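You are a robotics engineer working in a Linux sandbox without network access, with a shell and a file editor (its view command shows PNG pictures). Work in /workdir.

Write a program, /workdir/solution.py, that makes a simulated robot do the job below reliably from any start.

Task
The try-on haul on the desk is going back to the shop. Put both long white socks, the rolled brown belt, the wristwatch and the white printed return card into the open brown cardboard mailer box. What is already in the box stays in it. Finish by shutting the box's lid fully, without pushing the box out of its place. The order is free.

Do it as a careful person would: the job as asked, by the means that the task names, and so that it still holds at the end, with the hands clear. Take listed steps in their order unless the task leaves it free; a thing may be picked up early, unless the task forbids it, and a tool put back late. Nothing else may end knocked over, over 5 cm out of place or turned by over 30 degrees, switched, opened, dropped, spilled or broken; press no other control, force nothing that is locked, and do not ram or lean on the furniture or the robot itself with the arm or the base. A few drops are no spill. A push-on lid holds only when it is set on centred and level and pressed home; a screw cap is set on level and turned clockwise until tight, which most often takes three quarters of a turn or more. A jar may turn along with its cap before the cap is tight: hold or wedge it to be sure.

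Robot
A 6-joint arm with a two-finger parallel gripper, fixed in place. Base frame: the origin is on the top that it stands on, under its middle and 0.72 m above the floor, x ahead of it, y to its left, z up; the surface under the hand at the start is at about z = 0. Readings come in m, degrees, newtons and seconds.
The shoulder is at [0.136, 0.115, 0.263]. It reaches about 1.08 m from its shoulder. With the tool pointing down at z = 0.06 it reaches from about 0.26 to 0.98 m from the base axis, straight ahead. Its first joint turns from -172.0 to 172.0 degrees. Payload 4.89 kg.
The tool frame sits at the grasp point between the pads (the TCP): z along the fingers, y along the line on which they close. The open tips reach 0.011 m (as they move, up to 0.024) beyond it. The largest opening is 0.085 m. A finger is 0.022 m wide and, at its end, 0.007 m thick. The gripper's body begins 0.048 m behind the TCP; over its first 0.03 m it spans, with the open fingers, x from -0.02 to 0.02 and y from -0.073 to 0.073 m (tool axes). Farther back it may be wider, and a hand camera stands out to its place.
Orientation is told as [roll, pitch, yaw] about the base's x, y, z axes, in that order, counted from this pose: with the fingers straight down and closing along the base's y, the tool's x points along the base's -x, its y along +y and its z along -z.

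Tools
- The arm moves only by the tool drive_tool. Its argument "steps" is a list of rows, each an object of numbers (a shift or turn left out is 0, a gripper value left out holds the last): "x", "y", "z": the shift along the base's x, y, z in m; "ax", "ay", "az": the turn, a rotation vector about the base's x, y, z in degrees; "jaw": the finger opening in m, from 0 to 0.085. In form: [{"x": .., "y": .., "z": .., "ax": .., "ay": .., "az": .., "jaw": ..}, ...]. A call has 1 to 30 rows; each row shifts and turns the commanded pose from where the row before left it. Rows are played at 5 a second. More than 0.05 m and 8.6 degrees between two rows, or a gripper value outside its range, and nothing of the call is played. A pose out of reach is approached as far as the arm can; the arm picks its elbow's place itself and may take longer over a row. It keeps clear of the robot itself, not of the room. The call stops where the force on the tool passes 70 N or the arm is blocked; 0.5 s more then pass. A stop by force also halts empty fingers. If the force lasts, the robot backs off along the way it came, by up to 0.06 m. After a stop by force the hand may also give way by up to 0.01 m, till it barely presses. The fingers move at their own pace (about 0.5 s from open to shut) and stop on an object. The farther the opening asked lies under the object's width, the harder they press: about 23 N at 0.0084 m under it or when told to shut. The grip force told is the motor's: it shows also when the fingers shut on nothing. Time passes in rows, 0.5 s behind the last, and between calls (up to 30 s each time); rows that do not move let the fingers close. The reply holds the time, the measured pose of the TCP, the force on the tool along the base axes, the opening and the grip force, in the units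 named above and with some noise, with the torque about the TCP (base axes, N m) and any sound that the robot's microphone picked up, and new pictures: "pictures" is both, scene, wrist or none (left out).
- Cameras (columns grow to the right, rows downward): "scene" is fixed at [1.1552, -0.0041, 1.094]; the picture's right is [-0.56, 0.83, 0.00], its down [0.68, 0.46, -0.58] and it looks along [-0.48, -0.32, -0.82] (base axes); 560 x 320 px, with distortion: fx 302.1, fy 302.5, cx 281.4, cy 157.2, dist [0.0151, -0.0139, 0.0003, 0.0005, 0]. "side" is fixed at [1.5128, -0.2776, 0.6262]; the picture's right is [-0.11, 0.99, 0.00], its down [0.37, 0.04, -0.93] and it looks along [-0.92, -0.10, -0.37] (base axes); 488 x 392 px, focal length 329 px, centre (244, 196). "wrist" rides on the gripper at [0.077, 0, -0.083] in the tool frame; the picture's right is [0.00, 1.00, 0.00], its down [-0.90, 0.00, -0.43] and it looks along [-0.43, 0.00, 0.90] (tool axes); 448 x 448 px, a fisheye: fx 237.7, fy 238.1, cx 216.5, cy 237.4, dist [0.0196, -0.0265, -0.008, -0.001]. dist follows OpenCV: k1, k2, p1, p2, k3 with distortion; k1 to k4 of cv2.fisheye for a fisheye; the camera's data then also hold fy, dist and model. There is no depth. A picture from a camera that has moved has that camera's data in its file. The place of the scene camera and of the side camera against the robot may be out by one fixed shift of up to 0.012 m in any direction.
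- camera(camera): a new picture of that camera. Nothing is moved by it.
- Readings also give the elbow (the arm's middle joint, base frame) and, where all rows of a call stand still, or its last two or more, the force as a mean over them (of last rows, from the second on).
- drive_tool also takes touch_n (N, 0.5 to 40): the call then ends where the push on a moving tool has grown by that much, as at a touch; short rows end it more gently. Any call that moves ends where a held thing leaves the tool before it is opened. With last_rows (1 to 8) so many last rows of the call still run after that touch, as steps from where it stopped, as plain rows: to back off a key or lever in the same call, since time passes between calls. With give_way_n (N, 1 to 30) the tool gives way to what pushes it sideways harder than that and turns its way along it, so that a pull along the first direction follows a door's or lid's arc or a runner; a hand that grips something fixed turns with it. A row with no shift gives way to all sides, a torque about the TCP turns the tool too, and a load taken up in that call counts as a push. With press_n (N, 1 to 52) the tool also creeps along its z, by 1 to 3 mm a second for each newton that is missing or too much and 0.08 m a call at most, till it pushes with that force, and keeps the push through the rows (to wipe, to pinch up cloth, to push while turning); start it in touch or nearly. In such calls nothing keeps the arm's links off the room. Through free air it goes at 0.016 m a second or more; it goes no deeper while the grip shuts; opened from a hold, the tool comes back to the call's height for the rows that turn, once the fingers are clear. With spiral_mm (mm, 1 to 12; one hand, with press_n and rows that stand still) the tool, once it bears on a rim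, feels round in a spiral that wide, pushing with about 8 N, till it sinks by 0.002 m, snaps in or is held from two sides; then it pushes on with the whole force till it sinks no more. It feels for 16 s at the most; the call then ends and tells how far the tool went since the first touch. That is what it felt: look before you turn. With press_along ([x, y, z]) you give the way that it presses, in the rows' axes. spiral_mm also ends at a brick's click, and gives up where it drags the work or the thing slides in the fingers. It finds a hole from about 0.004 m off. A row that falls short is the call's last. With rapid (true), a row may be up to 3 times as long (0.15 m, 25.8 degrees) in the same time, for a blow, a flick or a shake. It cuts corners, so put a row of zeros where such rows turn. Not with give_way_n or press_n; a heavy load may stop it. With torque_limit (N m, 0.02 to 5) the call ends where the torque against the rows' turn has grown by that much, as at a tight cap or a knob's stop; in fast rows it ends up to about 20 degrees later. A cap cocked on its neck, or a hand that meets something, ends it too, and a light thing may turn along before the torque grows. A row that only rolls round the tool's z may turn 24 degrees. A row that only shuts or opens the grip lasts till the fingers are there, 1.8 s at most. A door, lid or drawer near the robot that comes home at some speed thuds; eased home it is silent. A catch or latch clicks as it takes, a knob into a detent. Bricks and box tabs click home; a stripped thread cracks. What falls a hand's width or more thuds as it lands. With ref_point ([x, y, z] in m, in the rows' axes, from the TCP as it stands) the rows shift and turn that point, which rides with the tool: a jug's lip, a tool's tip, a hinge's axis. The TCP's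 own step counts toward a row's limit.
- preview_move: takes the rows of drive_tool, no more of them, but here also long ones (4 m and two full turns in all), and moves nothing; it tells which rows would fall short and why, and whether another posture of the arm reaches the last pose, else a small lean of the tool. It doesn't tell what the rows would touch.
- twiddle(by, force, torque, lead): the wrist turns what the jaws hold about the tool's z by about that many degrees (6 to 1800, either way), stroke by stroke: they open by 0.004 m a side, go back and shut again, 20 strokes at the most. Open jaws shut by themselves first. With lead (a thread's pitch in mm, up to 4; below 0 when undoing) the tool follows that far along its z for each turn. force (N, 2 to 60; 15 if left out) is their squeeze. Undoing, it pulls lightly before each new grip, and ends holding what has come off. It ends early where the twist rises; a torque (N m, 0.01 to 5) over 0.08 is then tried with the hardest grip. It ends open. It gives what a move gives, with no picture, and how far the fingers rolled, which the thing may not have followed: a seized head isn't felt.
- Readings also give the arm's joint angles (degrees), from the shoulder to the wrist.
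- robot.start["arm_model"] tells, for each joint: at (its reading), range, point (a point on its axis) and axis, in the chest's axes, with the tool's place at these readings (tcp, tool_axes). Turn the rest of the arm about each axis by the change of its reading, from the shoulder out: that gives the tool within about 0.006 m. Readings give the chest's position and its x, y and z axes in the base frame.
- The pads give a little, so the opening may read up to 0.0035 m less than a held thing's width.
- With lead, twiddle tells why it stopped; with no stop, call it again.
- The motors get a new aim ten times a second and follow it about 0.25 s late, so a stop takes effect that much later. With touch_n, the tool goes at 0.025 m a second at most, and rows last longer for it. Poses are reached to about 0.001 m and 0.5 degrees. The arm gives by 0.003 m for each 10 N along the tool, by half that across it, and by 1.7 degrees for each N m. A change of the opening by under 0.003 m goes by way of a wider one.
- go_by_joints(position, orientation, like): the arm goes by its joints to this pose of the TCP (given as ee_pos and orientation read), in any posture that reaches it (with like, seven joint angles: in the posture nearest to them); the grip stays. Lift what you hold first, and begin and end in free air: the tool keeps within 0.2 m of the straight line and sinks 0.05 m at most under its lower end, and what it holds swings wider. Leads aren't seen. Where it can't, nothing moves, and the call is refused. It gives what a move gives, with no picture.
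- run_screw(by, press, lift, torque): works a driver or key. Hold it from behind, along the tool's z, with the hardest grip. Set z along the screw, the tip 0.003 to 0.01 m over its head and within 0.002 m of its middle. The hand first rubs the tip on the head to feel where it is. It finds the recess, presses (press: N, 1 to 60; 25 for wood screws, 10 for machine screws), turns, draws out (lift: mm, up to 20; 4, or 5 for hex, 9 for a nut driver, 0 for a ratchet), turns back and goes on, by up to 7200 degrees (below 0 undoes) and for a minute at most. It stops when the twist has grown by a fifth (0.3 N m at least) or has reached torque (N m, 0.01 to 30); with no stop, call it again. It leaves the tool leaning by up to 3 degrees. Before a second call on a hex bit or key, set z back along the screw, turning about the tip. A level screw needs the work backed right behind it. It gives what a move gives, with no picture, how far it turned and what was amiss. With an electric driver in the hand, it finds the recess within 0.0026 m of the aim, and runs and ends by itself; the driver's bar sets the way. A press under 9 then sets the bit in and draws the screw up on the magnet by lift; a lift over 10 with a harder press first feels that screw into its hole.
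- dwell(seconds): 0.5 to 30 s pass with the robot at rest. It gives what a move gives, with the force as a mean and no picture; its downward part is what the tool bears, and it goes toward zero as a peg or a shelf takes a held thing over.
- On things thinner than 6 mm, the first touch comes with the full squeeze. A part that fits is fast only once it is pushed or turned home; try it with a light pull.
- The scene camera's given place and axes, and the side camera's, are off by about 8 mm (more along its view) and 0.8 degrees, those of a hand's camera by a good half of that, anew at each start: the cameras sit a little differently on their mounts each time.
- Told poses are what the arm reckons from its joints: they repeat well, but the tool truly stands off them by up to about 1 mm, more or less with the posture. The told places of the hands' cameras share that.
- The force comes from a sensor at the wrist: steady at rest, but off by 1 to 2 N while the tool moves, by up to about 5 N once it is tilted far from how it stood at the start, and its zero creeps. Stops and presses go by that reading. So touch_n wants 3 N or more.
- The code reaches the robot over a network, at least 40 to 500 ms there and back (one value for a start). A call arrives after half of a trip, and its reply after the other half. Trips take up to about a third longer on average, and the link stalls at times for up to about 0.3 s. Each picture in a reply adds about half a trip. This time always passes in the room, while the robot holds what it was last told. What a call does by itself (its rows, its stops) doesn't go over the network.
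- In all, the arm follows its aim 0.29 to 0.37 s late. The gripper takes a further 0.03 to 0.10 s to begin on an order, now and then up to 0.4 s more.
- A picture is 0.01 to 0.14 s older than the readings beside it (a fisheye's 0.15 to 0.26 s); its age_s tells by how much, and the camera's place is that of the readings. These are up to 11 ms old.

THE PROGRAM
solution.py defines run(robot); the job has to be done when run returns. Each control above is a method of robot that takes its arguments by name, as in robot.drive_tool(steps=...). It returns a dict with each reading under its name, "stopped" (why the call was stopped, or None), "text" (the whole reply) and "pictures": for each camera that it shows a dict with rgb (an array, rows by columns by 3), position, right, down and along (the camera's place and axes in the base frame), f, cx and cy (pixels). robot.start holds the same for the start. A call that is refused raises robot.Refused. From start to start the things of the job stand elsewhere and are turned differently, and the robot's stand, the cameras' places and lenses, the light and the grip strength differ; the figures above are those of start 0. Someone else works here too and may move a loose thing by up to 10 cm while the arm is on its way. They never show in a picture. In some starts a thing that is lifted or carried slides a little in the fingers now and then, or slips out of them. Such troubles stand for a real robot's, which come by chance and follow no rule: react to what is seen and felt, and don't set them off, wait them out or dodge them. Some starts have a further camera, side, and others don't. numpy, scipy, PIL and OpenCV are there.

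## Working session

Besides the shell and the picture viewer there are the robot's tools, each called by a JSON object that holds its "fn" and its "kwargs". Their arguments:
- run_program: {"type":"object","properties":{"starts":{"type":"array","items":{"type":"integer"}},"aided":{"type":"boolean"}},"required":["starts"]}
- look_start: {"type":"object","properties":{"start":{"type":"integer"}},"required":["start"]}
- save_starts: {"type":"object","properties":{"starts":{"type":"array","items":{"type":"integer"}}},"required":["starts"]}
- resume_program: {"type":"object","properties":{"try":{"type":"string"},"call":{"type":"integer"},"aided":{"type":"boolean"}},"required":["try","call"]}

Start 0 reads:
time: 0.0
ee_pos: [0.4626, -0.1047, 0.6208]
orientation: [0.0, 0.0, -0.1]
contact_force: [0.0, 0.0, 0.0]
moment: [0.0, 0.0, 0.0]
width: 0.0852
gripper_force: 0.1
joint angles: [-33.4, -7.4, 0.0, 70.4, 62.9, 90.0, -33.3]
elbow: [0.018, 0.036, 0.684]
chest position: [-0.0001, 0.0002, 0.2631]
chest axes: [[1.0, -0.0004, 0.0], [0.0004, 1.0, 0.0], [0.0, 0.0, 1.0]]
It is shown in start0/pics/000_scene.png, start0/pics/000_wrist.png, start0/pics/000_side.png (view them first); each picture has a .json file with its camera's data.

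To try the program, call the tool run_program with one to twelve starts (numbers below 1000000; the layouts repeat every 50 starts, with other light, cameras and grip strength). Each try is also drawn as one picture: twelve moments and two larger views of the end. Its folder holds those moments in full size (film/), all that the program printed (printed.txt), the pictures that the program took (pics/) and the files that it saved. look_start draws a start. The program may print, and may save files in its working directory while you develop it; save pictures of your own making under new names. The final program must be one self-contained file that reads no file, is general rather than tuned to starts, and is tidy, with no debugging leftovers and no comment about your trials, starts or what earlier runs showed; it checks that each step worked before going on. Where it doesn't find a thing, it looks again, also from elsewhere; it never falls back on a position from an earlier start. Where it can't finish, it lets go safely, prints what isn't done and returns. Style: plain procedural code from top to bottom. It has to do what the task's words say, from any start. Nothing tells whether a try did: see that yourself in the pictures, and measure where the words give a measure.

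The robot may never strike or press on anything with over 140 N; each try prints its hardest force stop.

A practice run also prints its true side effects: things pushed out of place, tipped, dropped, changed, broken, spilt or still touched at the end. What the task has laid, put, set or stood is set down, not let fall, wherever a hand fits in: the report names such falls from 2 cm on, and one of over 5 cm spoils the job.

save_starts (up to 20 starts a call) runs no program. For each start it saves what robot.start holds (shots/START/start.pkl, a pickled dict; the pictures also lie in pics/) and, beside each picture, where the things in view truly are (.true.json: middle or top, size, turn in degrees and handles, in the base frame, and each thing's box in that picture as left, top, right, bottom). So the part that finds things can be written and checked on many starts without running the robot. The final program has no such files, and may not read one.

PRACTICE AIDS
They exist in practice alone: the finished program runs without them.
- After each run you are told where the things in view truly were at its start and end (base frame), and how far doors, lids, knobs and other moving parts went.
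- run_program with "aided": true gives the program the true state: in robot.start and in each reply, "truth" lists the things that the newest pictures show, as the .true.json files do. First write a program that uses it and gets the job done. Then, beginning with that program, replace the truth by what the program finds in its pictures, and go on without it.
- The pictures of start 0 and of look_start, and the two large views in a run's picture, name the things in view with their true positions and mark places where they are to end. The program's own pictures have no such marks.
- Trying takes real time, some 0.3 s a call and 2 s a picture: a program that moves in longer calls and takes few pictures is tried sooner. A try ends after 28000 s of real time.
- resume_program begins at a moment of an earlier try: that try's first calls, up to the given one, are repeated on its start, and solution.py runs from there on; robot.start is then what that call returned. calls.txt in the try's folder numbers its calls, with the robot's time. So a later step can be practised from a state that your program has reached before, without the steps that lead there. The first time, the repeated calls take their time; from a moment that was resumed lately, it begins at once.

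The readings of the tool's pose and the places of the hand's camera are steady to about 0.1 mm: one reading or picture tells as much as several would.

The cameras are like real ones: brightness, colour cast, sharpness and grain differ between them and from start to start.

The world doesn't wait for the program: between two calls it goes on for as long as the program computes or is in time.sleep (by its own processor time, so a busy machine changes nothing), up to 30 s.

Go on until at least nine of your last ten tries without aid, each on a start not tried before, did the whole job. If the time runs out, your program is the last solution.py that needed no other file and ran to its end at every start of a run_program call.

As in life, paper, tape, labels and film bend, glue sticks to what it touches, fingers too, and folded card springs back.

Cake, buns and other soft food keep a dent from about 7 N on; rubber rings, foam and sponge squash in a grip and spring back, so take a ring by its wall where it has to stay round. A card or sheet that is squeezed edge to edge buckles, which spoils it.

```bash
cd /workdir; ls -laR . | head -50; cat start0/pics/*.json; nproc; free -g; python3 -c "import cv2, numpy, scipy; print(cv2.__version__, numpy.__version__, scipy.__version__)"; pip list 2>/dev/null
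```

```text
.:
total 16
drwxr-xr-x  4 agent agent 4096 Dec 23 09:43 .
drwxr-xr-x 22 root  root  4096 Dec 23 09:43 ..
drwxr-xr-x  2 agent agent 4096 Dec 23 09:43 pics
drwxr-xr-x  3 agent agent 4096 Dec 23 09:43 start0

./pics:
total 8
drwxr-xr-x 2 agent agent 4096 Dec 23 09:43 .
drwxr-xr-x 4 agent agent 4096 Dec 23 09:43 ..

./start0:
total 12
drwxr-xr-x 3 agent agent 4096 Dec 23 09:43 .
drwxr-xr-x 4 agent agent 4096 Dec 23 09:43 ..
drwxr-xr-x 2 agent agent 4096 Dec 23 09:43 pics

./start0/pics:
total 808
drwxr-xr-x 2 agent agent   4096 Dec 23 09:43 .
drwxr-xr-x 3 agent agent   4096 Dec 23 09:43 ..
-rw-r--r-- 1 agent agent    276 Jan  1  1970 000_scene.json
-rw-r--r-- 1 agent agent 259674 Jan  1  1970 000_scene.png
-rw-r--r-- 1 agent agent    198 Jan  1  1970 000_side.json
-rw-r--r-- 1 agent agent 294079 Jan  1  1970 000_side.png
-rw-r--r-- 1 agent agent    273 Jan  1  1970 000_wrist.json
-rw-r--r-- 1 agent agent 249815 Jan  1  1970 000_wrist.png
{"position": [1.1552, -0.0041, 1.094], "right": [-0.5625, 0.8268, 0.0], "down": [0.6756, 0.4597, -0.5764], "along": [-0.4766, -0.3242, -0.8171], "f": 302.1, "cx": 281.4, "cy": 157.2, "fy": 302.5, "dist": [0.0151, -0.0139, 0.0003, 0.0005, 0], "model": "radial", "age_s": 0.051}{"position": [1.5128, -0.2776, 0.6262], "right": [-0.1053, 0.9944, 0.0], "down": [0.3726, 0.0394, -0.9272], "along": [-0.922, -0.0976, -0.3747], "f": 329.2, "cx": 244.0, "cy": 196.0, "age_s": 0.073}{"position": [0.3852, -0.1043, 0.7045], "right": [0.0001, 1.0, -0.0002], "down": [0.9028, 0.0001, 0.4303], "along": [0.4303, -0.0003, -0.9028], "f": 237.7, "cx": 216.5, "cy": 237.4, "fy": 238.1, "dist": [0.0196, -0.0265, -0.008, -0.001], "model": "fisheye", "age_s": 0.193}2
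               total        used        free      shared  buff/cache   available
Mem:               3           0           3           0           0           3
Swap:              0           0           0
4.12.0 2.3.5 1.16.1
```

View /workdir/start0/pics/000_scene.png

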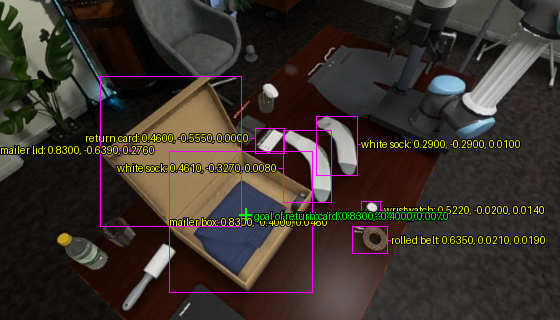

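View /workdir/start0/pics/000_wrist.png

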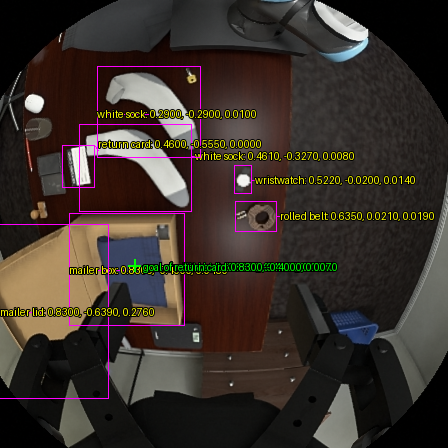

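View /workdir/start0/pics/000_side.png

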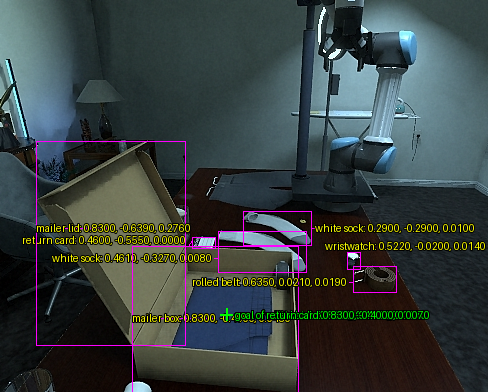

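{"fn": "save_starts", "kwargs": {"starts": [0,1,2,3,4,5,6,7,8,9,10,11,12,13,14,15,16,17,18,19]}}

```text
shots/0: start.pkl, pics/000_scene.true.json, pics/000_wrist.true.json, pics/000_side.true.json
shots/1: start.pkl, pics/000_scene.true.json, pics/000_wrist.true.json, pics/000_side.true.json
shots/2: start.pkl, pics/000_scene.true.json, pics/000_wrist.true.json, pics/000_side.true.json
shots/3: start.pkl, pics/000_scene.true.json, pics/000_wrist.true.json, pics/000_side.true.json
shots/4: start.pkl, pics/000_scene.true.json, pics/000_wrist.true.json, pics/000_side.true.json
shots/5: start.pkl, pics/000_scene.true.json, pics/000_wrist.true.json, pics/000_side.true.json
shots/6: start.pkl, pics/000_scene.true.json, pics/000_wrist.true.json, pics/000_side.true.json
shots/7: start.pkl, pics/000_scene.true.json, pics/000_wrist.true.json, pics/000_side.true.json
shots/8: start.pkl, pics/000_scene.true.json, pics/000_wrist.true.json, pics/000_side.true.json
shots/9: start.pkl, pics/000_scene.true.json, pics/000_wrist.true.json, pics/000_side.true.json
shots/10: start.pkl, pics/000_scene.true.json, pics/000_wrist.true.json, pics/000_side.true.json
shots/11: start.pkl, pics/000_scene.true.json, pics/000_wrist.true.json, pics/000_side.true.json
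shots/12: start.pkl, pics/000_scene.true.json, pics/000_wrist.true.json, pics/000_side.true.json
shots/13: start.pkl, pics/000_scene.true.json, pics/000_wrist.true.json, pics/000_side.true.json
shots/14: start.pkl, pics/000_scene.true.json, pics/000_wrist.true.json, pics/000_side.true.json
shots/15: start.pkl, pics/000_scene.true.json, pics/000_wrist.true.json, pics/000_side.true.json
shots/16: start.pkl, pics/000_scene.true.json, pics/000_wrist.true.json, pics/000_side.true.json
shots/17: start.pkl, pics/000_scene.true.json, pics/000_wrist.true.json, pics/000_side.true.json
shots/18: start.pkl, pics/000_scene.true.json, pics/000_wrist.true.json, pics/000_side.true.json
shots/19: start.pkl, pics/000_scene.true.json, pics/000_wrist.true.json, pics/000_side.true.json
```

```bash
cd /workdir; ls -R shots/0 shots/1; cat shots/0/pics/000_scene.true.json; echo; python3 -c "
import pickle
s=pickle.load(open('shots/0/start.pkl','rb'))
for k,v in s.items():
    if k=='pictures':
        for c,p in v.items(): print(c,{a:(b if a!='rgb' else b.shape) for a,b in p.items()})
    else: print(k,v)
"
```

```text
shots/0:
pics
start.pkl

shots/0/pics:
000_scene.json
000_scene.png
000_scene.true.json
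000_side.json
000_side.png
000_side.true.json
000_wrist.json
000_wrist.png
000_wrist.true.json

shots/1:
pics
start.pkl

shots/1/pics:
000_scene.json
000_scene.png
000_scene.true.json
000_side.json
000_side.png
000_side.true.json
000_wrist.json
000_wrist.png
000_wrist.true.json
{"time_s": 0.0, "things": [{"name": "white sock", "centre": [0.461, -0.327, 0.008], "corners": [[0.428, -0.502, 0.011], [0.607, -0.202, 0.01], [0.578, -0.183, 0.011], [0.366, -0.502, 0.01]], "top_z": 0.022, "own_corners": [[0.605, -0.194, 0.01], [0.39, -0.296, 0.009], [0.366, -0.502, 0.01], [0.428, -0.502, 0.011]], "lies_open": 1.0, "neck": [0.487, -0.316, 0.006], "box": [283, 130, 331, 202]}, {"name": "mailer box", "centre": [0.83, -0.4, 0.048], "size": [0.4, 0.34, 0.095], "yaw": 180.0, "tilt": 0, "foot_top_z": [0.0, 0.095], "box": [169, 151, 312, 292]}, {"name": "white sock", "centre": [0.29, -0.29, 0.01], "corners": [[0.257, -0.426, 0.01], [0.432, -0.172, 0.01], [0.403, -0.153, 0.011], [0.188, -0.384, 0.009]], "top_z": 0.04, "own_corners": [[0.43, -0.164, 0.01], [0.215, -0.266, 0.009], [0.235, -0.363, 0.032], [0.278, -0.399, 0.026]], "lies_open": 0.96, "neck": [0.312, -0.286, 0.006], "box": [316, 116, 357, 175]}, {"name": "rolled belt", "centre": [0.635, 0.021, 0.019], "size": [0.124, 0.086, 0.038], "yaw": -90.0, "tilt": 1, "foot_top_z": [-0.001, 0.038], "box": [352, 226, 387, 253]}, {"name": "wristwatch", "centre": [0.522, -0.02, 0.014], "size": [0.088, 0.043, 0.027], "yaw": 163.0, "tilt": 0, "foot_top_z": [0.0, 0.028], "box": [361, 201, 380, 217]}, {"name": "return card", "centre": [0.46, -0.555, 0.0], "corners": [[0.398, -0.596, 0.0], [0.525, -0.59, 0.0], [0.521, -0.514, 0.0], [0.394, -0.521, 0.0]], "top_z": 0.0, "own_corners": [[0.521, -0.514, 0.0], [0.394, -0.521, 0.0], [0.398, -0.596, 0.0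], [0.525, -0.59, 0.0]], "lies_open": 1.0, "box": [255, 128, 284, 153]}, {"name": "mailer lid", "centre": [0.83, -0.639, 0.276], "handles": [[0.83, -0.659, 0.43]], "moves": "turns", "axis": [1.0, 0.0, 0.0], "pivot": [0.83, -0.57, 0.095], "now": 112.0, "shut_open": [0.0, 112.0], "box": [100, 76, 241, 226]}]}
stopped None
text time: 0.0
ee_pos: [0.4626, -0.1047, 0.6208]
orientation: [0.0, 0.0, -0.1]
contact_force: [0.0, 0.0, 0.0]
moment: [0.0, 0.0, 0.0]
width: 0.0852
gripper_force: 0.1
joint angles: [-33.4, -7.4, 0.0, 70.4, 62.9, 90.0, -33.3]
elbow: [0.018, 0.036, 0.684]
chest position: [-0.0001, 0.0002, 0.2631]
chest axes: [[1.0, -0.0004, 0.0], [0.0004, 1.0, 0.0], [0.0, 0.0, 1.0]]
time 0.0
ee_pos [0.4626, -0.1047, 0.6208]
orientation [0.0, 0.0, -0.1]
contact_force [0.0, 0.0, 0.0]
moment [0.0, 0.0, 0.0]
width 0.0852
gripper_force 0.1
joint angles [-33.4, -7.4, 0.0, 70.4, 62.9, 90.0, -33.3]
elbow [0.018, 0.036, 0.684]
chest position [-0.0001, 0.0002, 0.2631]
chest axes [[1.0, -0.0004, 0.0], [0.0004, 1.0, 0.0], [0.0, 0.0, 1.0]]
scene {'position': array([ 1.1552, -0.0041,  1.094 ]), 'right': array([-0.5625,  0.8268,  0.    ]), 'down': array([ 0.6756,  0.4597, -0.5764]), 'along': array([-0.4766, -0.3242, -0.8171]), 'f': 302.1, 'cx': 281.4, 'cy': 157.2, 'fy': 302.5, 'dist': array([ 0.0151, -0.0139,  0.0003,  0.0005,  0.    ]), 'model': 'radial', 'age_s': 0.051, 'rgb': (320, 560, 3)}
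wrist {'position': array([ 0.3852, -0.1043,  0.7045]), 'right': array([ 1.e-04,  1.e+00, -2.e-04]), 'down': array([9.028e-01, 1.000e-04, 4.303e-01]), 'along': array([ 4.303e-01, -3.000e-04, -9.028e-01]), 'f': 237.7, 'cx': 216.5, 'cy': 237.4, 'fy': 238.1, 'dist': array([ 0.0196, -0.0265, -0.008 , -0.001 ]), 'model': 'fisheye', 'age_s': 0.193, 'rgb': (448, 448, 3)}
side {'position': array([ 1.5128, -0.2776,  0.6262]), 'right': array([-0.1053,  0.9944,  0.    ]), 'down': array([ 0.3726,  0.0394, -0.9272]), 'along': array([-0.922 , -0.0976, -0.3747]), 'f': 329.2, 'cx': 244.0, 'cy': 196.0, 'age_s': 0.073, 'rgb': (392, 488, 3)}
arm_model {'at': [-33.35, -7.45, 0.0, 70.36, 62.88, 89.99, -33.31], 'range': [[-170.0, 170.0], [-95.0, 112.0], [0.0, 0.0], [2.0, 164.0], [-66.0, 273.0], [-170.0, 170.0], [-175.0, 175.0]], 'point': [[0.06, 0.0, 0.0], [0.1359, 0.1153, 0.0], [0.1359, 0.1153, 0.0], [0.0178, 0.0361, 0.4215], [0.3094, -0.1557, 0.6], [0.3792, -0.0496, 0.6], [0.4627, -0.1046, 0.4999]], 'axis': [[0.0, 0.0, 1.0], [0.5498, 0.8353, 0.0], [0.0, 0.0, 0.0], [0.5498, 0.8353, 0.0], [-0.5498, -0.8353, 0.0], [-0.8353, 0.5498, 0.0005], [-0.0004, 0.0004, -1.0]], 'slides': [False, False, False, False, False, False, False], 'tcp': [0.4626, -0.1045, 0.3579], 'tool_axes': [[-1.0, 0.0007, 0.0004], [0.0007, 1.0, 0.0004], [-0.0004, 0.0004, -1.0]]}
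```

{"fn": "save_starts", "kwargs": {"starts": [20,21,22,23,24,25,26,27,28,29,30,31,32,33,34,35,36,37,38,39]}}

```text
shots/20: start.pkl, pics/000_scene.true.json, pics/000_wrist.true.json, pics/000_side.true.json
shots/21: start.pkl, pics/000_scene.true.json, pics/000_wrist.true.json, pics/000_side.true.json
shots/22: start.pkl, pics/000_scene.true.json, pics/000_wrist.true.json, pics/000_side.true.json
shots/23: start.pkl, pics/000_scene.true.json, pics/000_wrist.true.json, pics/000_side.true.json
shots/24: start.pkl, pics/000_scene.true.json, pics/000_wrist.true.json, pics/000_side.true.json
shots/25: start.pkl, pics/000_scene.true.json, pics/000_wrist.true.json, pics/000_side.true.json
shots/26: start.pkl, pics/000_scene.true.json, pics/000_wrist.true.json, pics/000_side.true.json
shots/27: start.pkl, pics/000_scene.true.json, pics/000_wrist.true.json, pics/000_side.true.json
shots/28: start.pkl, pics/000_scene.true.json, pics/000_wrist.true.json, pics/000_side.true.json
shots/29: start.pkl, pics/000_scene.true.json, pics/000_wrist.true.json, pics/000_side.true.json
shots/30: start.pkl, pics/000_scene.true.json, pics/000_wrist.true.json, pics/000_side.true.json
shots/31: start.pkl, pics/000_scene.true.json, pics/000_wrist.true.json, pics/000_side.true.json
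shots/32: start.pkl, pics/000_scene.true.json, pics/000_wrist.true.json, pics/000_side.true.json
shots/33: start.pkl, pics/000_scene.true.json, pics/000_wrist.true.json, pics/000_side.true.json
shots/34: start.pkl, pics/000_scene.true.json, pics/000_wrist.true.json, pics/000_side.true.json
shots/35: start.pkl, pics/000_scene.true.json, pics/000_wrist.true.json, pics/000_side.true.json
shots/36: start.pkl, pics/000_scene.true.json, pics/000_wrist.true.json, pics/000_side.true.json
shots/37: start.pkl, pics/000_scene.true.json, pics/000_wrist.true.json, pics/000_side.true.json
shots/38: start.pkl, pics/000_scene.true.json, pics/000_wrist.true.json, pics/000_side.true.json
shots/39: start.pkl, pics/000_scene.true.json, pics/000_wrist.true.json, pics/000_side.true.json
```

```bash
cd /workdir; mkdir -p dev; cat > dev/sheet.py <<'E'
import sys, pickle, numpy as np, cv2
cam=sys.argv[1]; ids=[int(a) for a in sys.argv[3:]]; nc=int(sys.argv[2])
ims=[]
for i in ids:
    s=pickle.load(open(f'shots/{i}/start.pkl','rb'))
    if cam not in s['pictures']: continue
    im=s['pictures'][cam]['rgb'][:,:,::-1].copy()
    cv2.putText(im,str(i),(5,20),0,0.7,(0,255,255),2)
    ims.append(im)
H=max(i.shape[0] for i in ims);W=max(i.shape[1] for i in ims)
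nr=(len(ims)+nc-1)//nc
out=np.zeros((nr*H,nc*W,3),np.uint8)
for k,im in enumerate(ims): out[k//nc*H:k//nc*H+im.shape[0],k%nc*W:k%nc*W+im.shape[1]]=im
cv2.imwrite('dev/sheet.png',out)
E
python3 dev/sheet.py scene 3 0 1 2 3 4 5 6 7 8 9 10 11; cp dev/sheet.png dev/s1.png; python3 dev/sheet.py wrist 4 0 1 2 3 4 5 6 7 8 9 10 11; cp dev/sheet.png dev/s2.png
```

```text
(no output)
```

View /workdir/dev/s1.png

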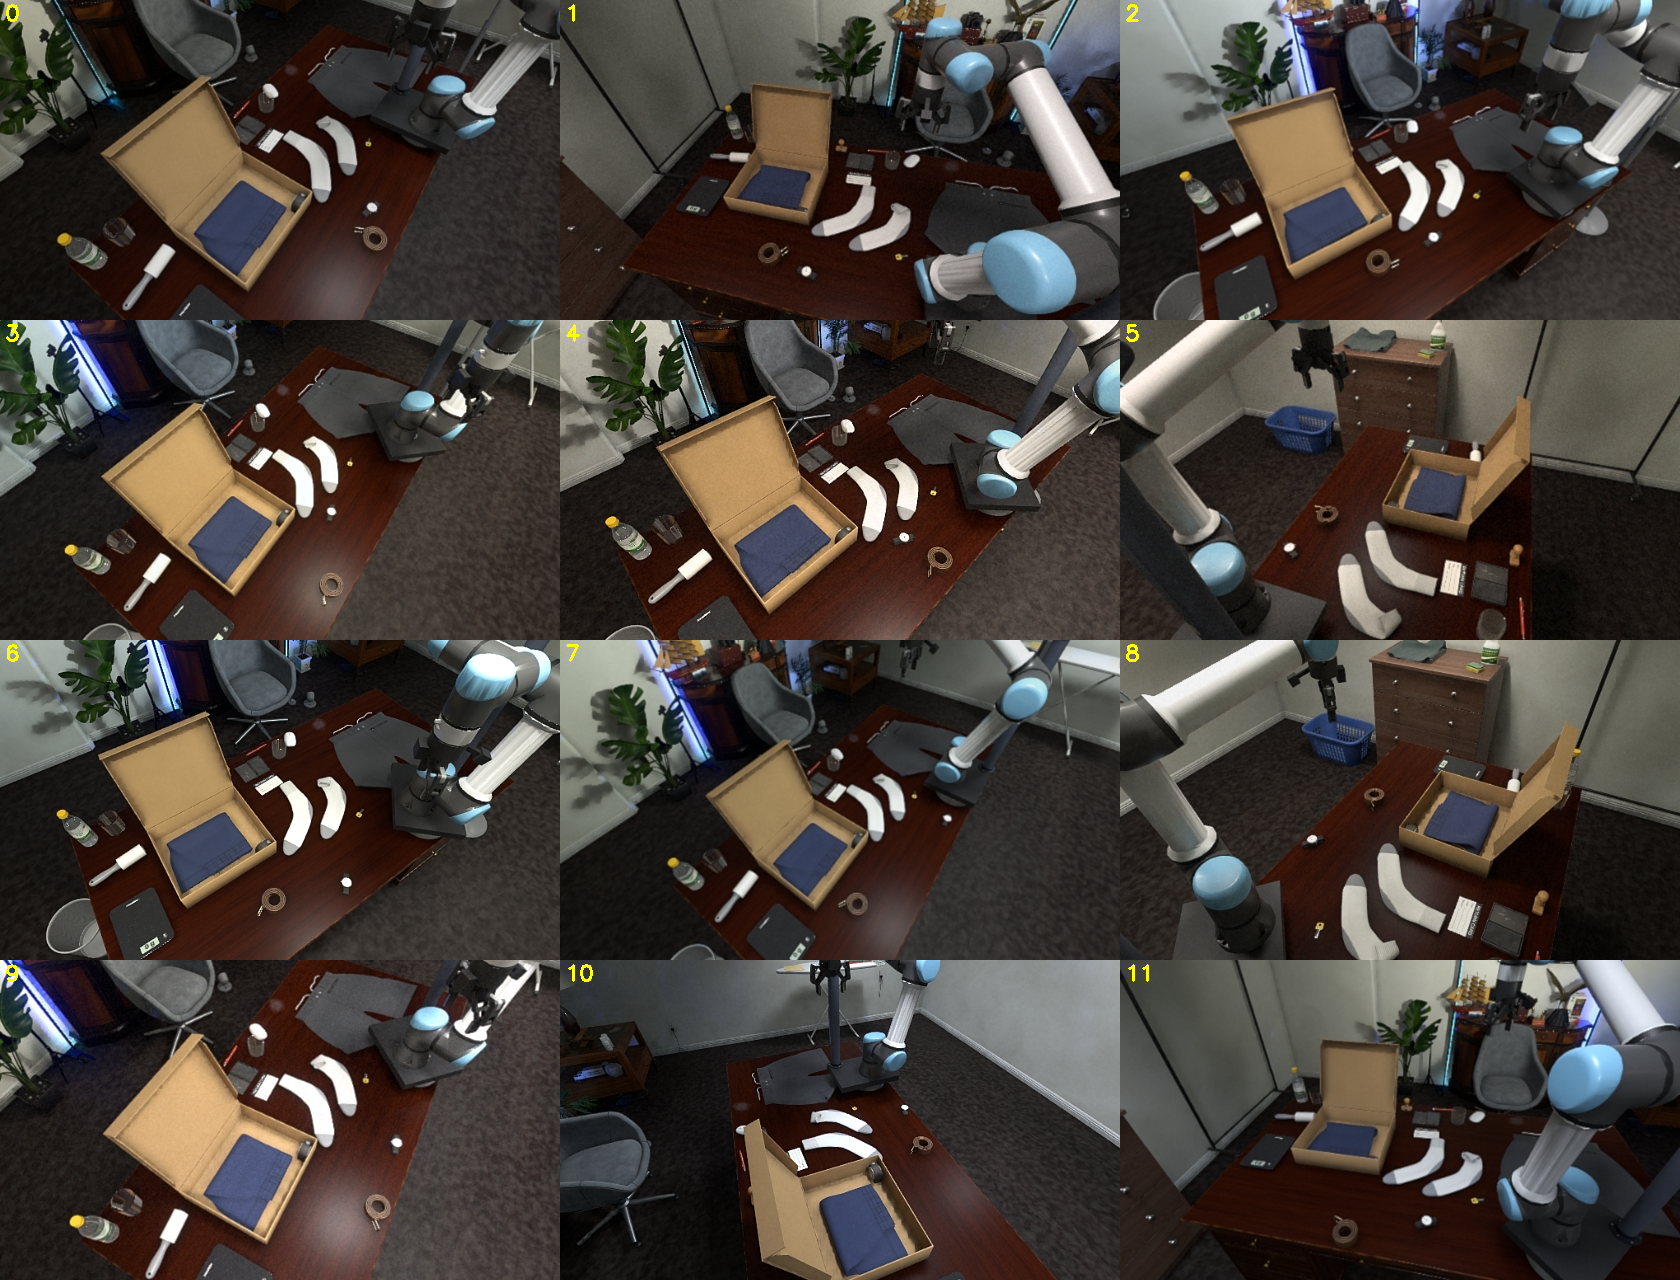

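View /workdir/dev/s2.png

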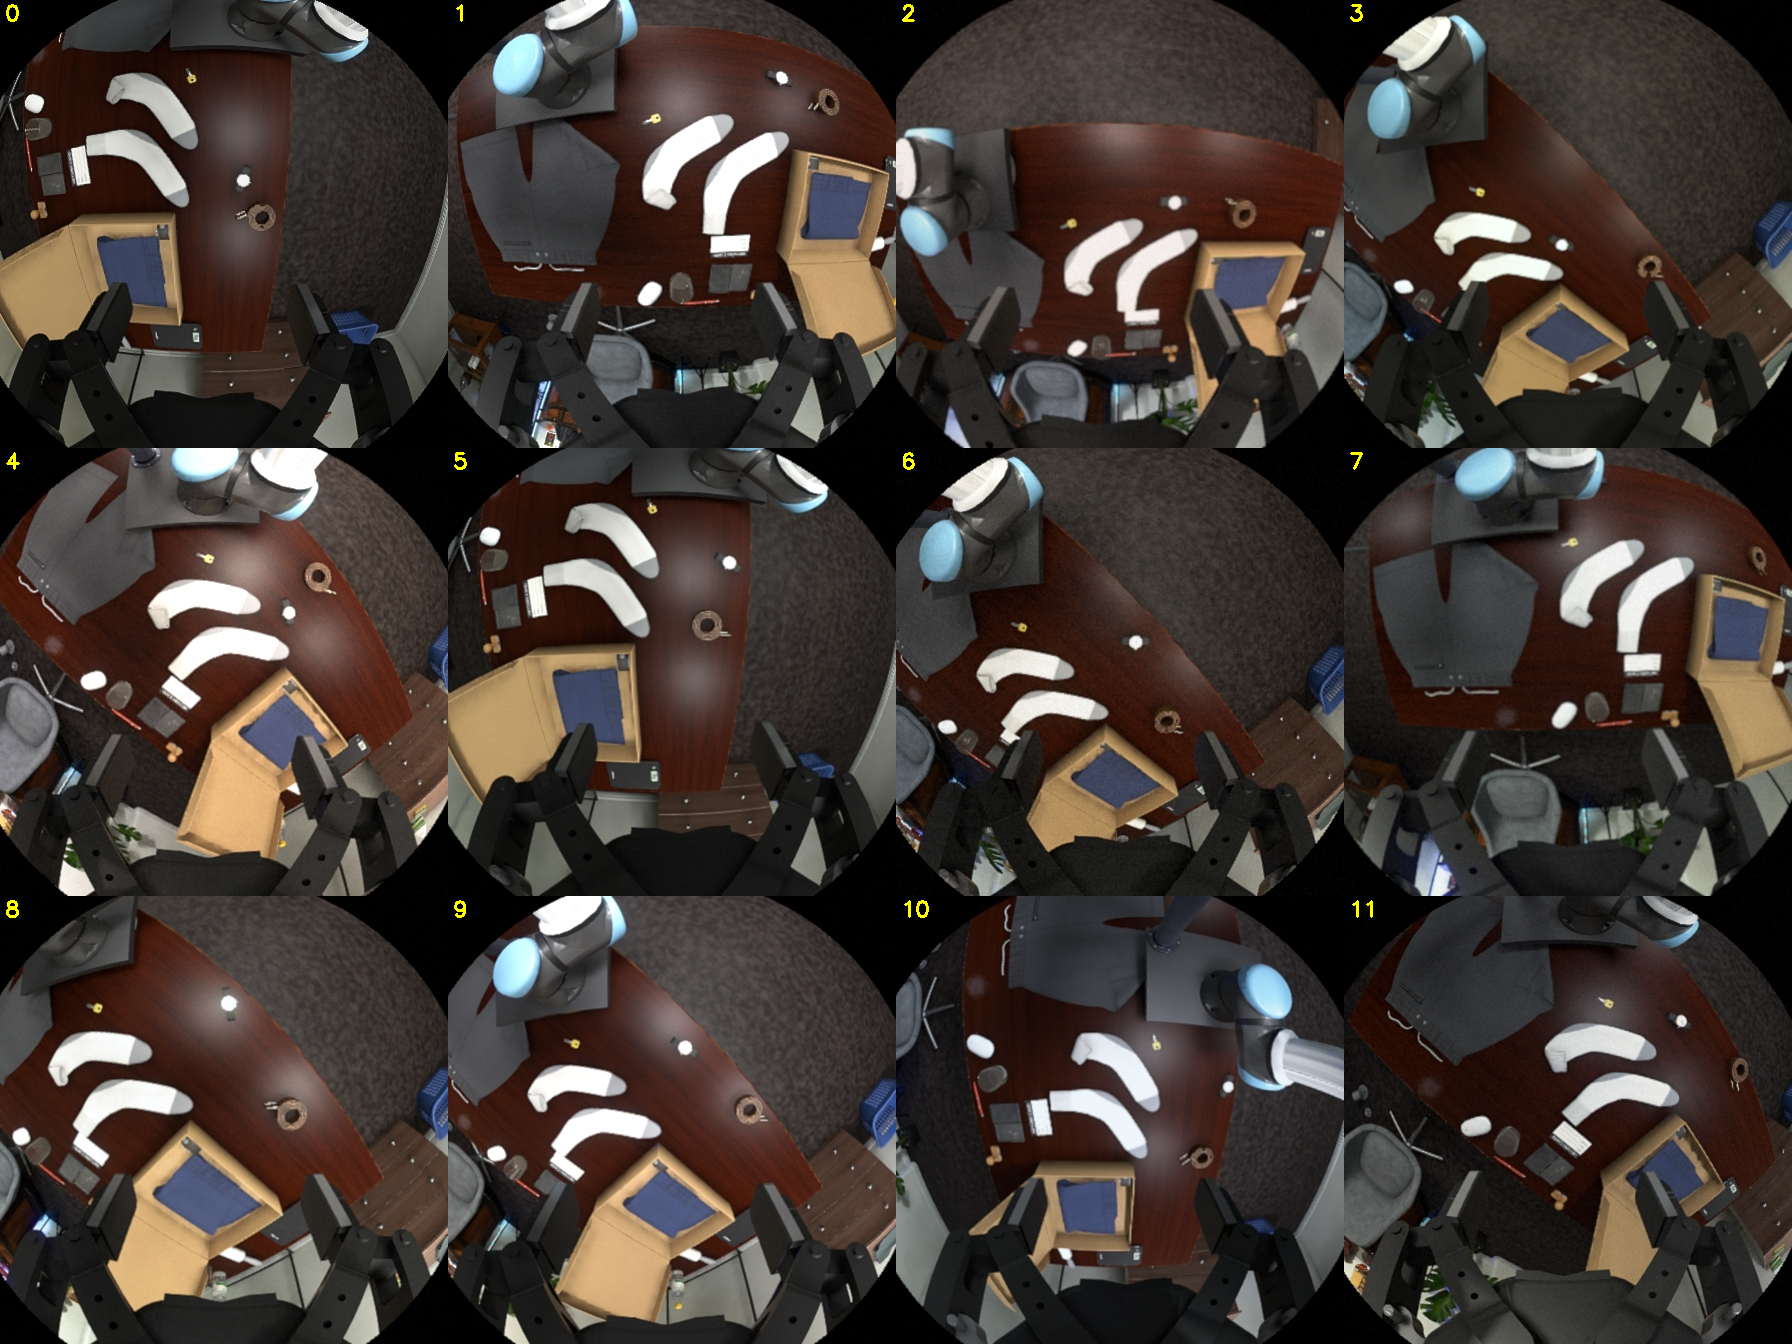

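```bash
cd /workdir; cat > dev/tab.py <<'E'
import json,pickle,glob,numpy as np
for i in range(40):
    s=pickle.load(open(f'shots/{i}/start.pkl','rb'))
    T={}
    for f in sorted(glob.glob(f'shots/{i}/pics/*.true.json')):
        for t in json.load(open(f))['things']:
            T[(t['name'],tuple(t['centre']))]=t
    d={}
    for (n,c),t in T.items(): d.setdefault(n,[]).append(t)
    b=d['mailer box'][0]; l=d['mailer lid'][0]
    c=np.array(b['centre'][:2]); v=np.array(l['pivot'][:2])-c; v/=np.linalg.norm(v); u=np.array([-v[1],v[0]])
    def rel(t): p=np.array(t['centre'][:2])-c; return f"({p@u:.3f},{p@v:.3f})"
    print(i,'ee',np.round(s['ee_pos'],2),np.round(s['orientation']),'box',b['centre'],b['size'],b['yaw'],'r%.2f'%np.hypot(*c),'lid',l['now'],'base',rel({'centre':[0,0]}),'card',rel(d['return card'][0]),'socks',[rel(t) for t in d['white sock']],'belt',rel(d['rolled belt'][0]),'watch',rel(d['wristwatch'][0]), list(s['pictures']))
E
python3 dev/tab.py
```

```text
0 ee [ 0.46 -0.1   0.62] [ 0.  0. -0.] box [0.83, -0.4, 0.048] [0.4, 0.34, 0.095] 180.0 r0.92 lid 112.0 base (-0.830,-0.400) card (-0.370,0.155) socks ['(-0.369,-0.073)', '(-0.540,-0.110)'] belt (-0.195,-0.421) watch (-0.308,-0.380) ['scene', 'wrist', 'side']
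1 ee [0.29 0.26 0.58] [-0.  0.  0.] box [0.4, 0.83, 0.048] [0.4, 0.34, 0.095] -90.0 r0.92 lid 112.0 base (-0.830,-0.400) card (-0.370,0.155) socks ['(-0.368,-0.073)', '(-0.540,-0.110)'] belt (-0.102,-0.336) watch (-0.258,-0.379) ['scene', 'wrist', 'side']
2 ee [-0.02  0.39  0.58] [-0. -0.  0.] box [0.4, 0.88, 0.048] [0.4, 0.34, 0.095] -90.0 r0.97 lid 112.0 base (-0.880,-0.400) card (-0.370,0.155) socks ['(-0.368,-0.073)', '(-0.540,-0.110)'] belt (-0.094,-0.288) watch (-0.310,-0.303) ['scene', 'wrist', 'side']
3 ee [0.22 0.32 0.6 ] [ 0.  0. -0.] box [0.905, 0.339, 0.048] [0.4, 0.34, 0.095] -135.0 r0.97 lid 112.0 base (-0.880,-0.400) card (-0.370,0.155) socks ['(-0.368,-0.074)', '(-0.540,-0.110)'] belt (-0.028,-0.450) watch (-0.313,-0.292) ['scene', 'wrist', 'side']
4 ee [0.39 0.02 0.64] [0. 0. 0.] box [0.834, 0.269, 0.048] [0.4, 0.34, 0.095] -135.0 r0.88 lid 112.0 base (-0.778,-0.403) card (-0.370,0.153) socks ['(-0.368,-0.074)', '(-0.540,-0.113)'] belt (-0.336,-0.437) watch (-0.329,-0.291) ['scene', 'wrist', 'side']
5 ee [ 0.46 -0.13  0.62] [0. 0. 0.] box [0.78, -0.4, 0.048] [0.4, 0.34, 0.095] 180.0 r0.88 lid 112.0 base (-0.780,-0.400) card (-0.370,0.155) socks ['(-0.369,-0.073)', '(-0.540,-0.110)'] belt (-0.256,-0.402) watch (-0.446,-0.444) ['scene', 'wrist', 'side']
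6 ee [0.23 0.31 0.58] [ 0. -0. -0.] box [0.87, 0.304, 0.048] [0.4, 0.34, 0.095] -135.0 r0.92 lid 112.0 base (-0.830,-0.400) card (-0.370,0.155) socks ['(-0.368,-0.073)', '(-0.540,-0.110)'] belt (-0.059,-0.337) watch (-0.341,-0.436) ['scene', 'wrist', 'side']
7 ee [0.36 0.14 0.64] [0. 0. 0.] box [0.4, 0.78, 0.048] [0.4, 0.34, 0.095] -90.0 r0.88 lid 112.0 base (-0.780,-0.400) card (-0.370,0.155) socks ['(-0.368,-0.073)', '(-0.540,-0.110)'] belt (0.094,-0.285) watch (-0.550,-0.437) ['scene', 'wrist', 'side']
8 ee [0.39 0.32 0.54] [0. 0. 0.] box [0.834, 0.269, 0.048] [0.4, 0.34, 0.095] -135.0 r0.88 lid 112.0 base (-0.780,-0.400) card (-0.371,0.156) socks ['(-0.368,-0.073)', '(-0.540,-0.110)'] belt (-0.037,-0.376) watch (-0.346,-0.464) ['scene', 'wrist', 'side']
9 ee [0.28 0.27 0.63] [0. 0. 0.] box [0.834, 0.269, 0.048] [0.4, 0.34, 0.095] -135.0 r0.88 lid 112.0 base (-0.778,-0.403) card (-0.370,0.153) socks ['(-0.368,-0.074)', '(-0.540,-0.113)'] belt (-0.071,-0.466) watch (-0.359,-0.443) ['scene', 'wrist', 'side']
10 ee [ 0.25 -0.29  0.64] [ 0.  0. -0.] box [0.83, -0.4, 0.048] [0.4, 0.34, 0.095] 180.0 r0.92 lid 112.0 base (-0.830,-0.400) card (-0.370,0.155) socks ['(-0.369,-0.073)', '(-0.540,-0.110)'] belt (-0.227,-0.400) watch (-0.494,-0.474) ['scene', 'wrist', 'side']
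11 ee [ 0.47 -0.07  0.62] [0. 0. 0.] box [0.905, 0.34, 0.048] [0.4, 0.34, 0.095] -135.0 r0.97 lid 112.0 base (-0.882,-0.396) card (-0.370,0.157) socks ['(-0.369,-0.071)', '(-0.541,-0.107)'] belt (-0.142,-0.456) watch (-0.430,-0.366) ['scene', 'wrist', 'side']
12 ee [0.21 0.33 0.64] [ 0. -0.  0.] box [0.905, 0.34, 0.048] [0.4, 0.34, 0.095] -135.0 r0.97 lid 112.0 base (-0.882,-0.396) card (-0.370,0.157) socks ['(-0.369,-0.071)', '(-0.541,-0.107)'] belt (-0.110,-0.358) watch (-0.403,-0.437) ['scene', 'wrist', 'side']
13 ee [0.08 0.38 0.59] [0. 0. 0.] box [0.4, 0.88, 0.048] [0.4, 0.34, 0.095] -90.0 r0.97 lid 112.0 base (-0.880,-0.400) card (-0.370,0.155) socks ['(-0.368,-0.073)', '(-0.540,-0.110)'] belt (-0.010,-0.279) watch (-0.441,-0.410) ['scene', 'wrist', 'side']
14 ee [0.34 0.19 0.6 ] [0. 0. 0.] box [0.834, 0.269, 0.048] [0.4, 0.34, 0.095] -135.0 r0.88 lid 112.0 base (-0.778,-0.403) card (-0.370,0.153) socks ['(-0.368,-0.074)', '(-0.540,-0.113)'] belt (-0.090,-0.288) watch (-0.455,-0.391) ['scene', 'wrist', 'side']
15 ee [ 0.39 -0.02  0.66] [0. 0. 0.] box [0.834, 0.269, 0.048] [0.4, 0.34, 0.095] -135.0 r0.88 lid 112.0 base (-0.780,-0.400) card (-0.371,0.156) socks ['(-0.368,-0.073)', '(-0.540,-0.110)'] belt (0.006,-0.460) watch (-0.397,-0.341) ['scene', 'wrist', 'side']
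16 ee [0.24 0.3  0.64] [0. 0. 0.] box [0.834, 0.269, 0.048] [0.4, 0.34, 0.095] -135.0 r0.88 lid 112.0 base (-0.778,-0.403) card (-0.370,0.153) socks ['(-0.368,-0.074)', '(-0.540,-0.113)'] belt (-0.136,-0.458) watch (-0.412,-0.460) ['scene', 'wrist', 'side']
17 ee [0.22 0.32 0.64] [0. 0. 0.] box [0.87, 0.304, 0.048] [0.4, 0.34, 0.095] -135.0 r0.92 lid 112.0 base (-0.830,-0.400) card (-0.370,0.155) socks ['(-0.368,-0.073)', '(-0.540,-0.110)'] belt (-0.072,-0.461) watch (-0.218,-0.481) ['scene', 'wrist', 'side']
18 ee [ 0.39 -0.01  0.62] [-0. -0.  0.] box [0.905, 0.339, 0.048] [0.4, 0.34, 0.095] -135.0 r0.97 lid 112.0 base (-0.880,-0.400) card (-0.370,0.155) socks ['(-0.368,-0.074)', '(-0.540,-0.110)'] belt (-0.233,-0.322) watch (-0.550,-0.341) ['scene', 'wrist', 'side']
19 ee [ 0.23 -0.31  0.63] [-0.  0.  0.] box [0.78, -0.4, 0.048] [0.4, 0.34, 0.095] 180.0 r0.88 lid 112.0 base (-0.780,-0.400) card (-0.370,0.155) socks ['(-0.369,-0.073)', '(-0.540,-0.110)'] belt (0.109,-0.419) watch (-0.434,-0.439) ['scene', 'wrist', 'side']
20 ee [0.42 0.23 0.57] [0. 0. 0.] box [0.87, 0.304, 0.048] [0.4, 0.34, 0.095] -135.0 r0.92 lid 112.0 base (-0.830,-0.400) card (-0.370,0.155) socks ['(-0.368,-0.073)', '(-0.540,-0.110)'] belt (-0.068,-0.293) watch (-0.508,-0.410) ['scene', 'wrist', 'side']
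21 ee [0.21 0.43 0.56] [-0.  0. -0.] box [0.4, 0.83, 0.048] [0.4, 0.34, 0.095] -90.0 r0.92 lid 112.0 base (-0.830,-0.400) card (-0.370,0.155) socks ['(-0.368,-0.073)', '(-0.540,-0.110)'] belt (0.029,-0.325) watch (-0.296,-0.407) ['scene', 'wrist', 'side']
22 ee [0.32 0.39 0.54] [0. 0. 0.] box [0.87, 0.304, 0.048] [0.4, 0.34, 0.095] -135.0 r0.92 lid 112.0 base (-0.830,-0.400) card (-0.370,0.155) socks ['(-0.368,-0.073)', '(-0.540,-0.110)'] belt (-0.239,-0.455) watch (-0.224,-0.286) ['scene', 'wrist', 'side']
23 ee [0.29 0.25 0.58] [0. 0. 0.] box [0.834, 0.269, 0.048] [0.4, 0.34, 0.095] -135.0 r0.88 lid 112.0 base (-0.778,-0.403) card (-0.370,0.153) socks ['(-0.368,-0.074)', '(-0.540,-0.113)'] belt (-0.016,-0.316) watch (-0.219,-0.463) ['scene', 'wrist', 'side']
24 ee [0.12 0.37 0.59] [ 0.  0. -0.] box [0.4, 0.83, 0.048] [0.4, 0.34, 0.095] -90.0 r0.92 lid 112.0 base (-0.830,-0.400) card (-0.370,0.155) socks ['(-0.368,-0.073)', '(-0.540,-0.110)'] belt (-0.283,-0.450) watch (-0.560,-0.319) ['scene', 'wrist', 'side']
25 ee [0.33 0.21 0.64] [ 0. -0.  0.] box [0.834, 0.269, 0.048] [0.4, 0.34, 0.095] -135.0 r0.88 lid 112.0 base (-0.778,-0.403) card (-0.370,0.153) socks ['(-0.368,-0.074)', '(-0.540,-0.113)'] belt (-0.259,-0.360) watch (-0.451,-0.361) ['scene', 'wrist', 'side']
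26 ee [0.08 0.38 0.65] [ 0. -0.  0.] box [0.4, 0.83, 0.048] [0.4, 0.34, 0.095] -90.0 r0.92 lid 112.0 base (-0.830,-0.400) card (-0.370,0.155) socks ['(-0.368,-0.073)', '(-0.540,-0.110)'] belt (0.062,-0.306) watch (-0.445,-0.368) ['scene', 'wrist', 'side']
27 ee [ 0.3  -0.25  0.6 ] [0. 0. 0.] box [0.83, -0.4, 0.048] [0.4, 0.34, 0.095] 180.0 r0.92 lid 112.0 base (-0.830,-0.400) card (-0.370,0.155) socks ['(-0.368,-0.073)', '(-0.540,-0.110)'] belt (0.092,-0.361) watch (-0.488,-0.419) ['scene', 'wrist', 'side']
28 ee [0.47 0.06 0.57] [-0.  0.  0.] box [0.87, 0.304, 0.048] [0.4, 0.34, 0.095] -135.0 r0.92 lid 112.0 base (-0.830,-0.400) card (-0.370,0.155) socks ['(-0.368,-0.073)', '(-0.540,-0.110)'] belt (-0.046,-0.265) watch (-0.267,-0.472) ['scene', 'wrist', 'side']
29 ee [0.36 0.13 0.61] [0. 0. 0.] box [0.4, 0.83, 0.048] [0.4, 0.34, 0.095] -90.0 r0.92 lid 112.0 base (-0.830,-0.400) card (-0.370,0.155) socks ['(-0.368,-0.073)', '(-0.540,-0.110)'] belt (-0.230,-0.393) watch (-0.389,-0.351) ['scene', 'wrist', 'side']
30 ee [0.33 0.2  0.62] [ 0. -0. -0.] box [0.834, 0.269, 0.048] [0.4, 0.34, 0.095] -135.0 r0.88 lid 112.0 base (-0.780,-0.400) card (-0.371,0.156) socks ['(-0.368,-0.073)', '(-0.540,-0.110)'] belt (-0.012,-0.469) watch (-0.419,-0.497) ['scene', 'wrist', 'side']
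31 ee [0.34 0.18 0.58] [ 0. -0.  0.] box [0.834, 0.269, 0.048] [0.4, 0.34, 0.095] -135.0 r0.88 lid 112.0 base (-0.778,-0.403) card (-0.370,0.153) socks ['(-0.368,-0.074)', '(-0.540,-0.113)'] belt (0.025,-0.453) watch (-0.310,-0.432) ['scene', 'wrist', 'side']
32 ee [-0.02  0.39  0.59] [0. 0. 0.] box [0.4, 0.83, 0.048] [0.4, 0.34, 0.095] -90.0 r0.92 lid 112.0 base (-0.830,-0.400) card (-0.370,0.155) socks ['(-0.368,-0.073)', '(-0.540,-0.110)'] belt (-0.092,-0.312) watch (-0.290,-0.356) ['scene', 'wrist', 'side']
33 ee [0.3  0.36 0.57] [0. 0. 0.] box [0.87, 0.304, 0.048] [0.4, 0.34, 0.095] -135.0 r0.92 lid 112.0 base (-0.830,-0.400) card (-0.370,0.155) socks ['(-0.368,-0.073)', '(-0.540,-0.110)'] belt (0.081,-0.418) watch (-0.269,-0.446) ['scene', 'wrist', 'side']
34 ee [0.32 0.22 0.64] [ 0. -0.  0.] box [0.4, 0.83, 0.048] [0.4, 0.34, 0.095] -90.0 r0.92 lid 112.0 base (-0.830,-0.400) card (-0.370,0.155) socks ['(-0.368,-0.073)', '(-0.540,-0.110)'] belt (0.050,-0.297) watch (-0.333,-0.303) ['scene', 'wrist', 'side']
35 ee [0.36 0.15 0.61] [ 0. -0.  0.] box [0.4, 0.88, 0.048] [0.4, 0.34, 0.095] -90.0 r0.97 lid 112.0 base (-0.880,-0.400) card (-0.370,0.155) socks ['(-0.368,-0.073)', '(-0.540,-0.110)'] belt (-0.083,-0.371) watch (-0.295,-0.294) ['scene', 'wrist', 'side']
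36 ee [0.37 0.31 0.58] [ 0.  0. -0.] box [0.4, 0.83, 0.048] [0.4, 0.34, 0.095] -90.0 r0.92 lid 112.0 base (-0.830,-0.400) card (-0.370,0.155) socks ['(-0.368,-0.073)', '(-0.540,-0.110)'] belt (-0.007,-0.375) watch (-0.174,-0.317) ['scene', 'wrist', 'side']
37 ee [0.06 0.38 0.62] [-0.  0. -0.] box [0.4, 0.83, 0.048] [0.4, 0.34, 0.095] -90.0 r0.92 lid 112.0 base (-0.830,-0.400) card (-0.370,0.155) socks ['(-0.368,-0.073)', '(-0.540,-0.110)'] belt (-0.098,-0.296) watch (-0.385,-0.314) ['scene', 'wrist', 'side']
38 ee [0.47 0.08 0.6 ] [-0.  0.  0.] box [0.905, 0.34, 0.048] [0.4, 0.34, 0.095] -135.0 r0.97 lid 112.0 base (-0.882,-0.396) card (-0.370,0.157) socks ['(-0.369,-0.071)', '(-0.541,-0.107)'] belt (-0.182,-0.470) watch (-0.388,-0.418) ['scene', 'wrist', 'side']
39 ee [ 0.43 -0.2   0.56] [-0.  0.  0.] box [0.905, 0.339, 0.048] [0.4, 0.34, 0.095] -135.0 r0.97 lid 112.0 base (-0.880,-0.400) card (-0.370,0.155) socks ['(-0.368,-0.074)', '(-0.540,-0.110)'] belt (-0.158,-0.388) watch (-0.402,-0.446) ['scene', 'wrist', 'side']
```

```bash
cd /workdir; python3 - <<'E'
import cv2,pickle
s=pickle.load(open('shots/4/start.pkl','rb'))
im=s['pictures']['scene']['rgb'][:,:,::-1]
cv2.imwrite('dev/a.png',cv2.resize(im,None,fx=3,fy=3,interpolation=cv2.INTER_CUBIC))
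s=pickle.load(open('shots/1/start.pkl','rb'))
im=s['pictures']['wrist']['rgb'][:,:,::-1]
cv2.imwrite('dev/b.png',cv2.resize(im,None,fx=3,fy=3,interpolation=cv2.INTER_CUBIC))
E
python3 dev/sheet.py side 4 0 1 2 3 4 5 6 7 8 9 10 11
```

```text
(no output)
```

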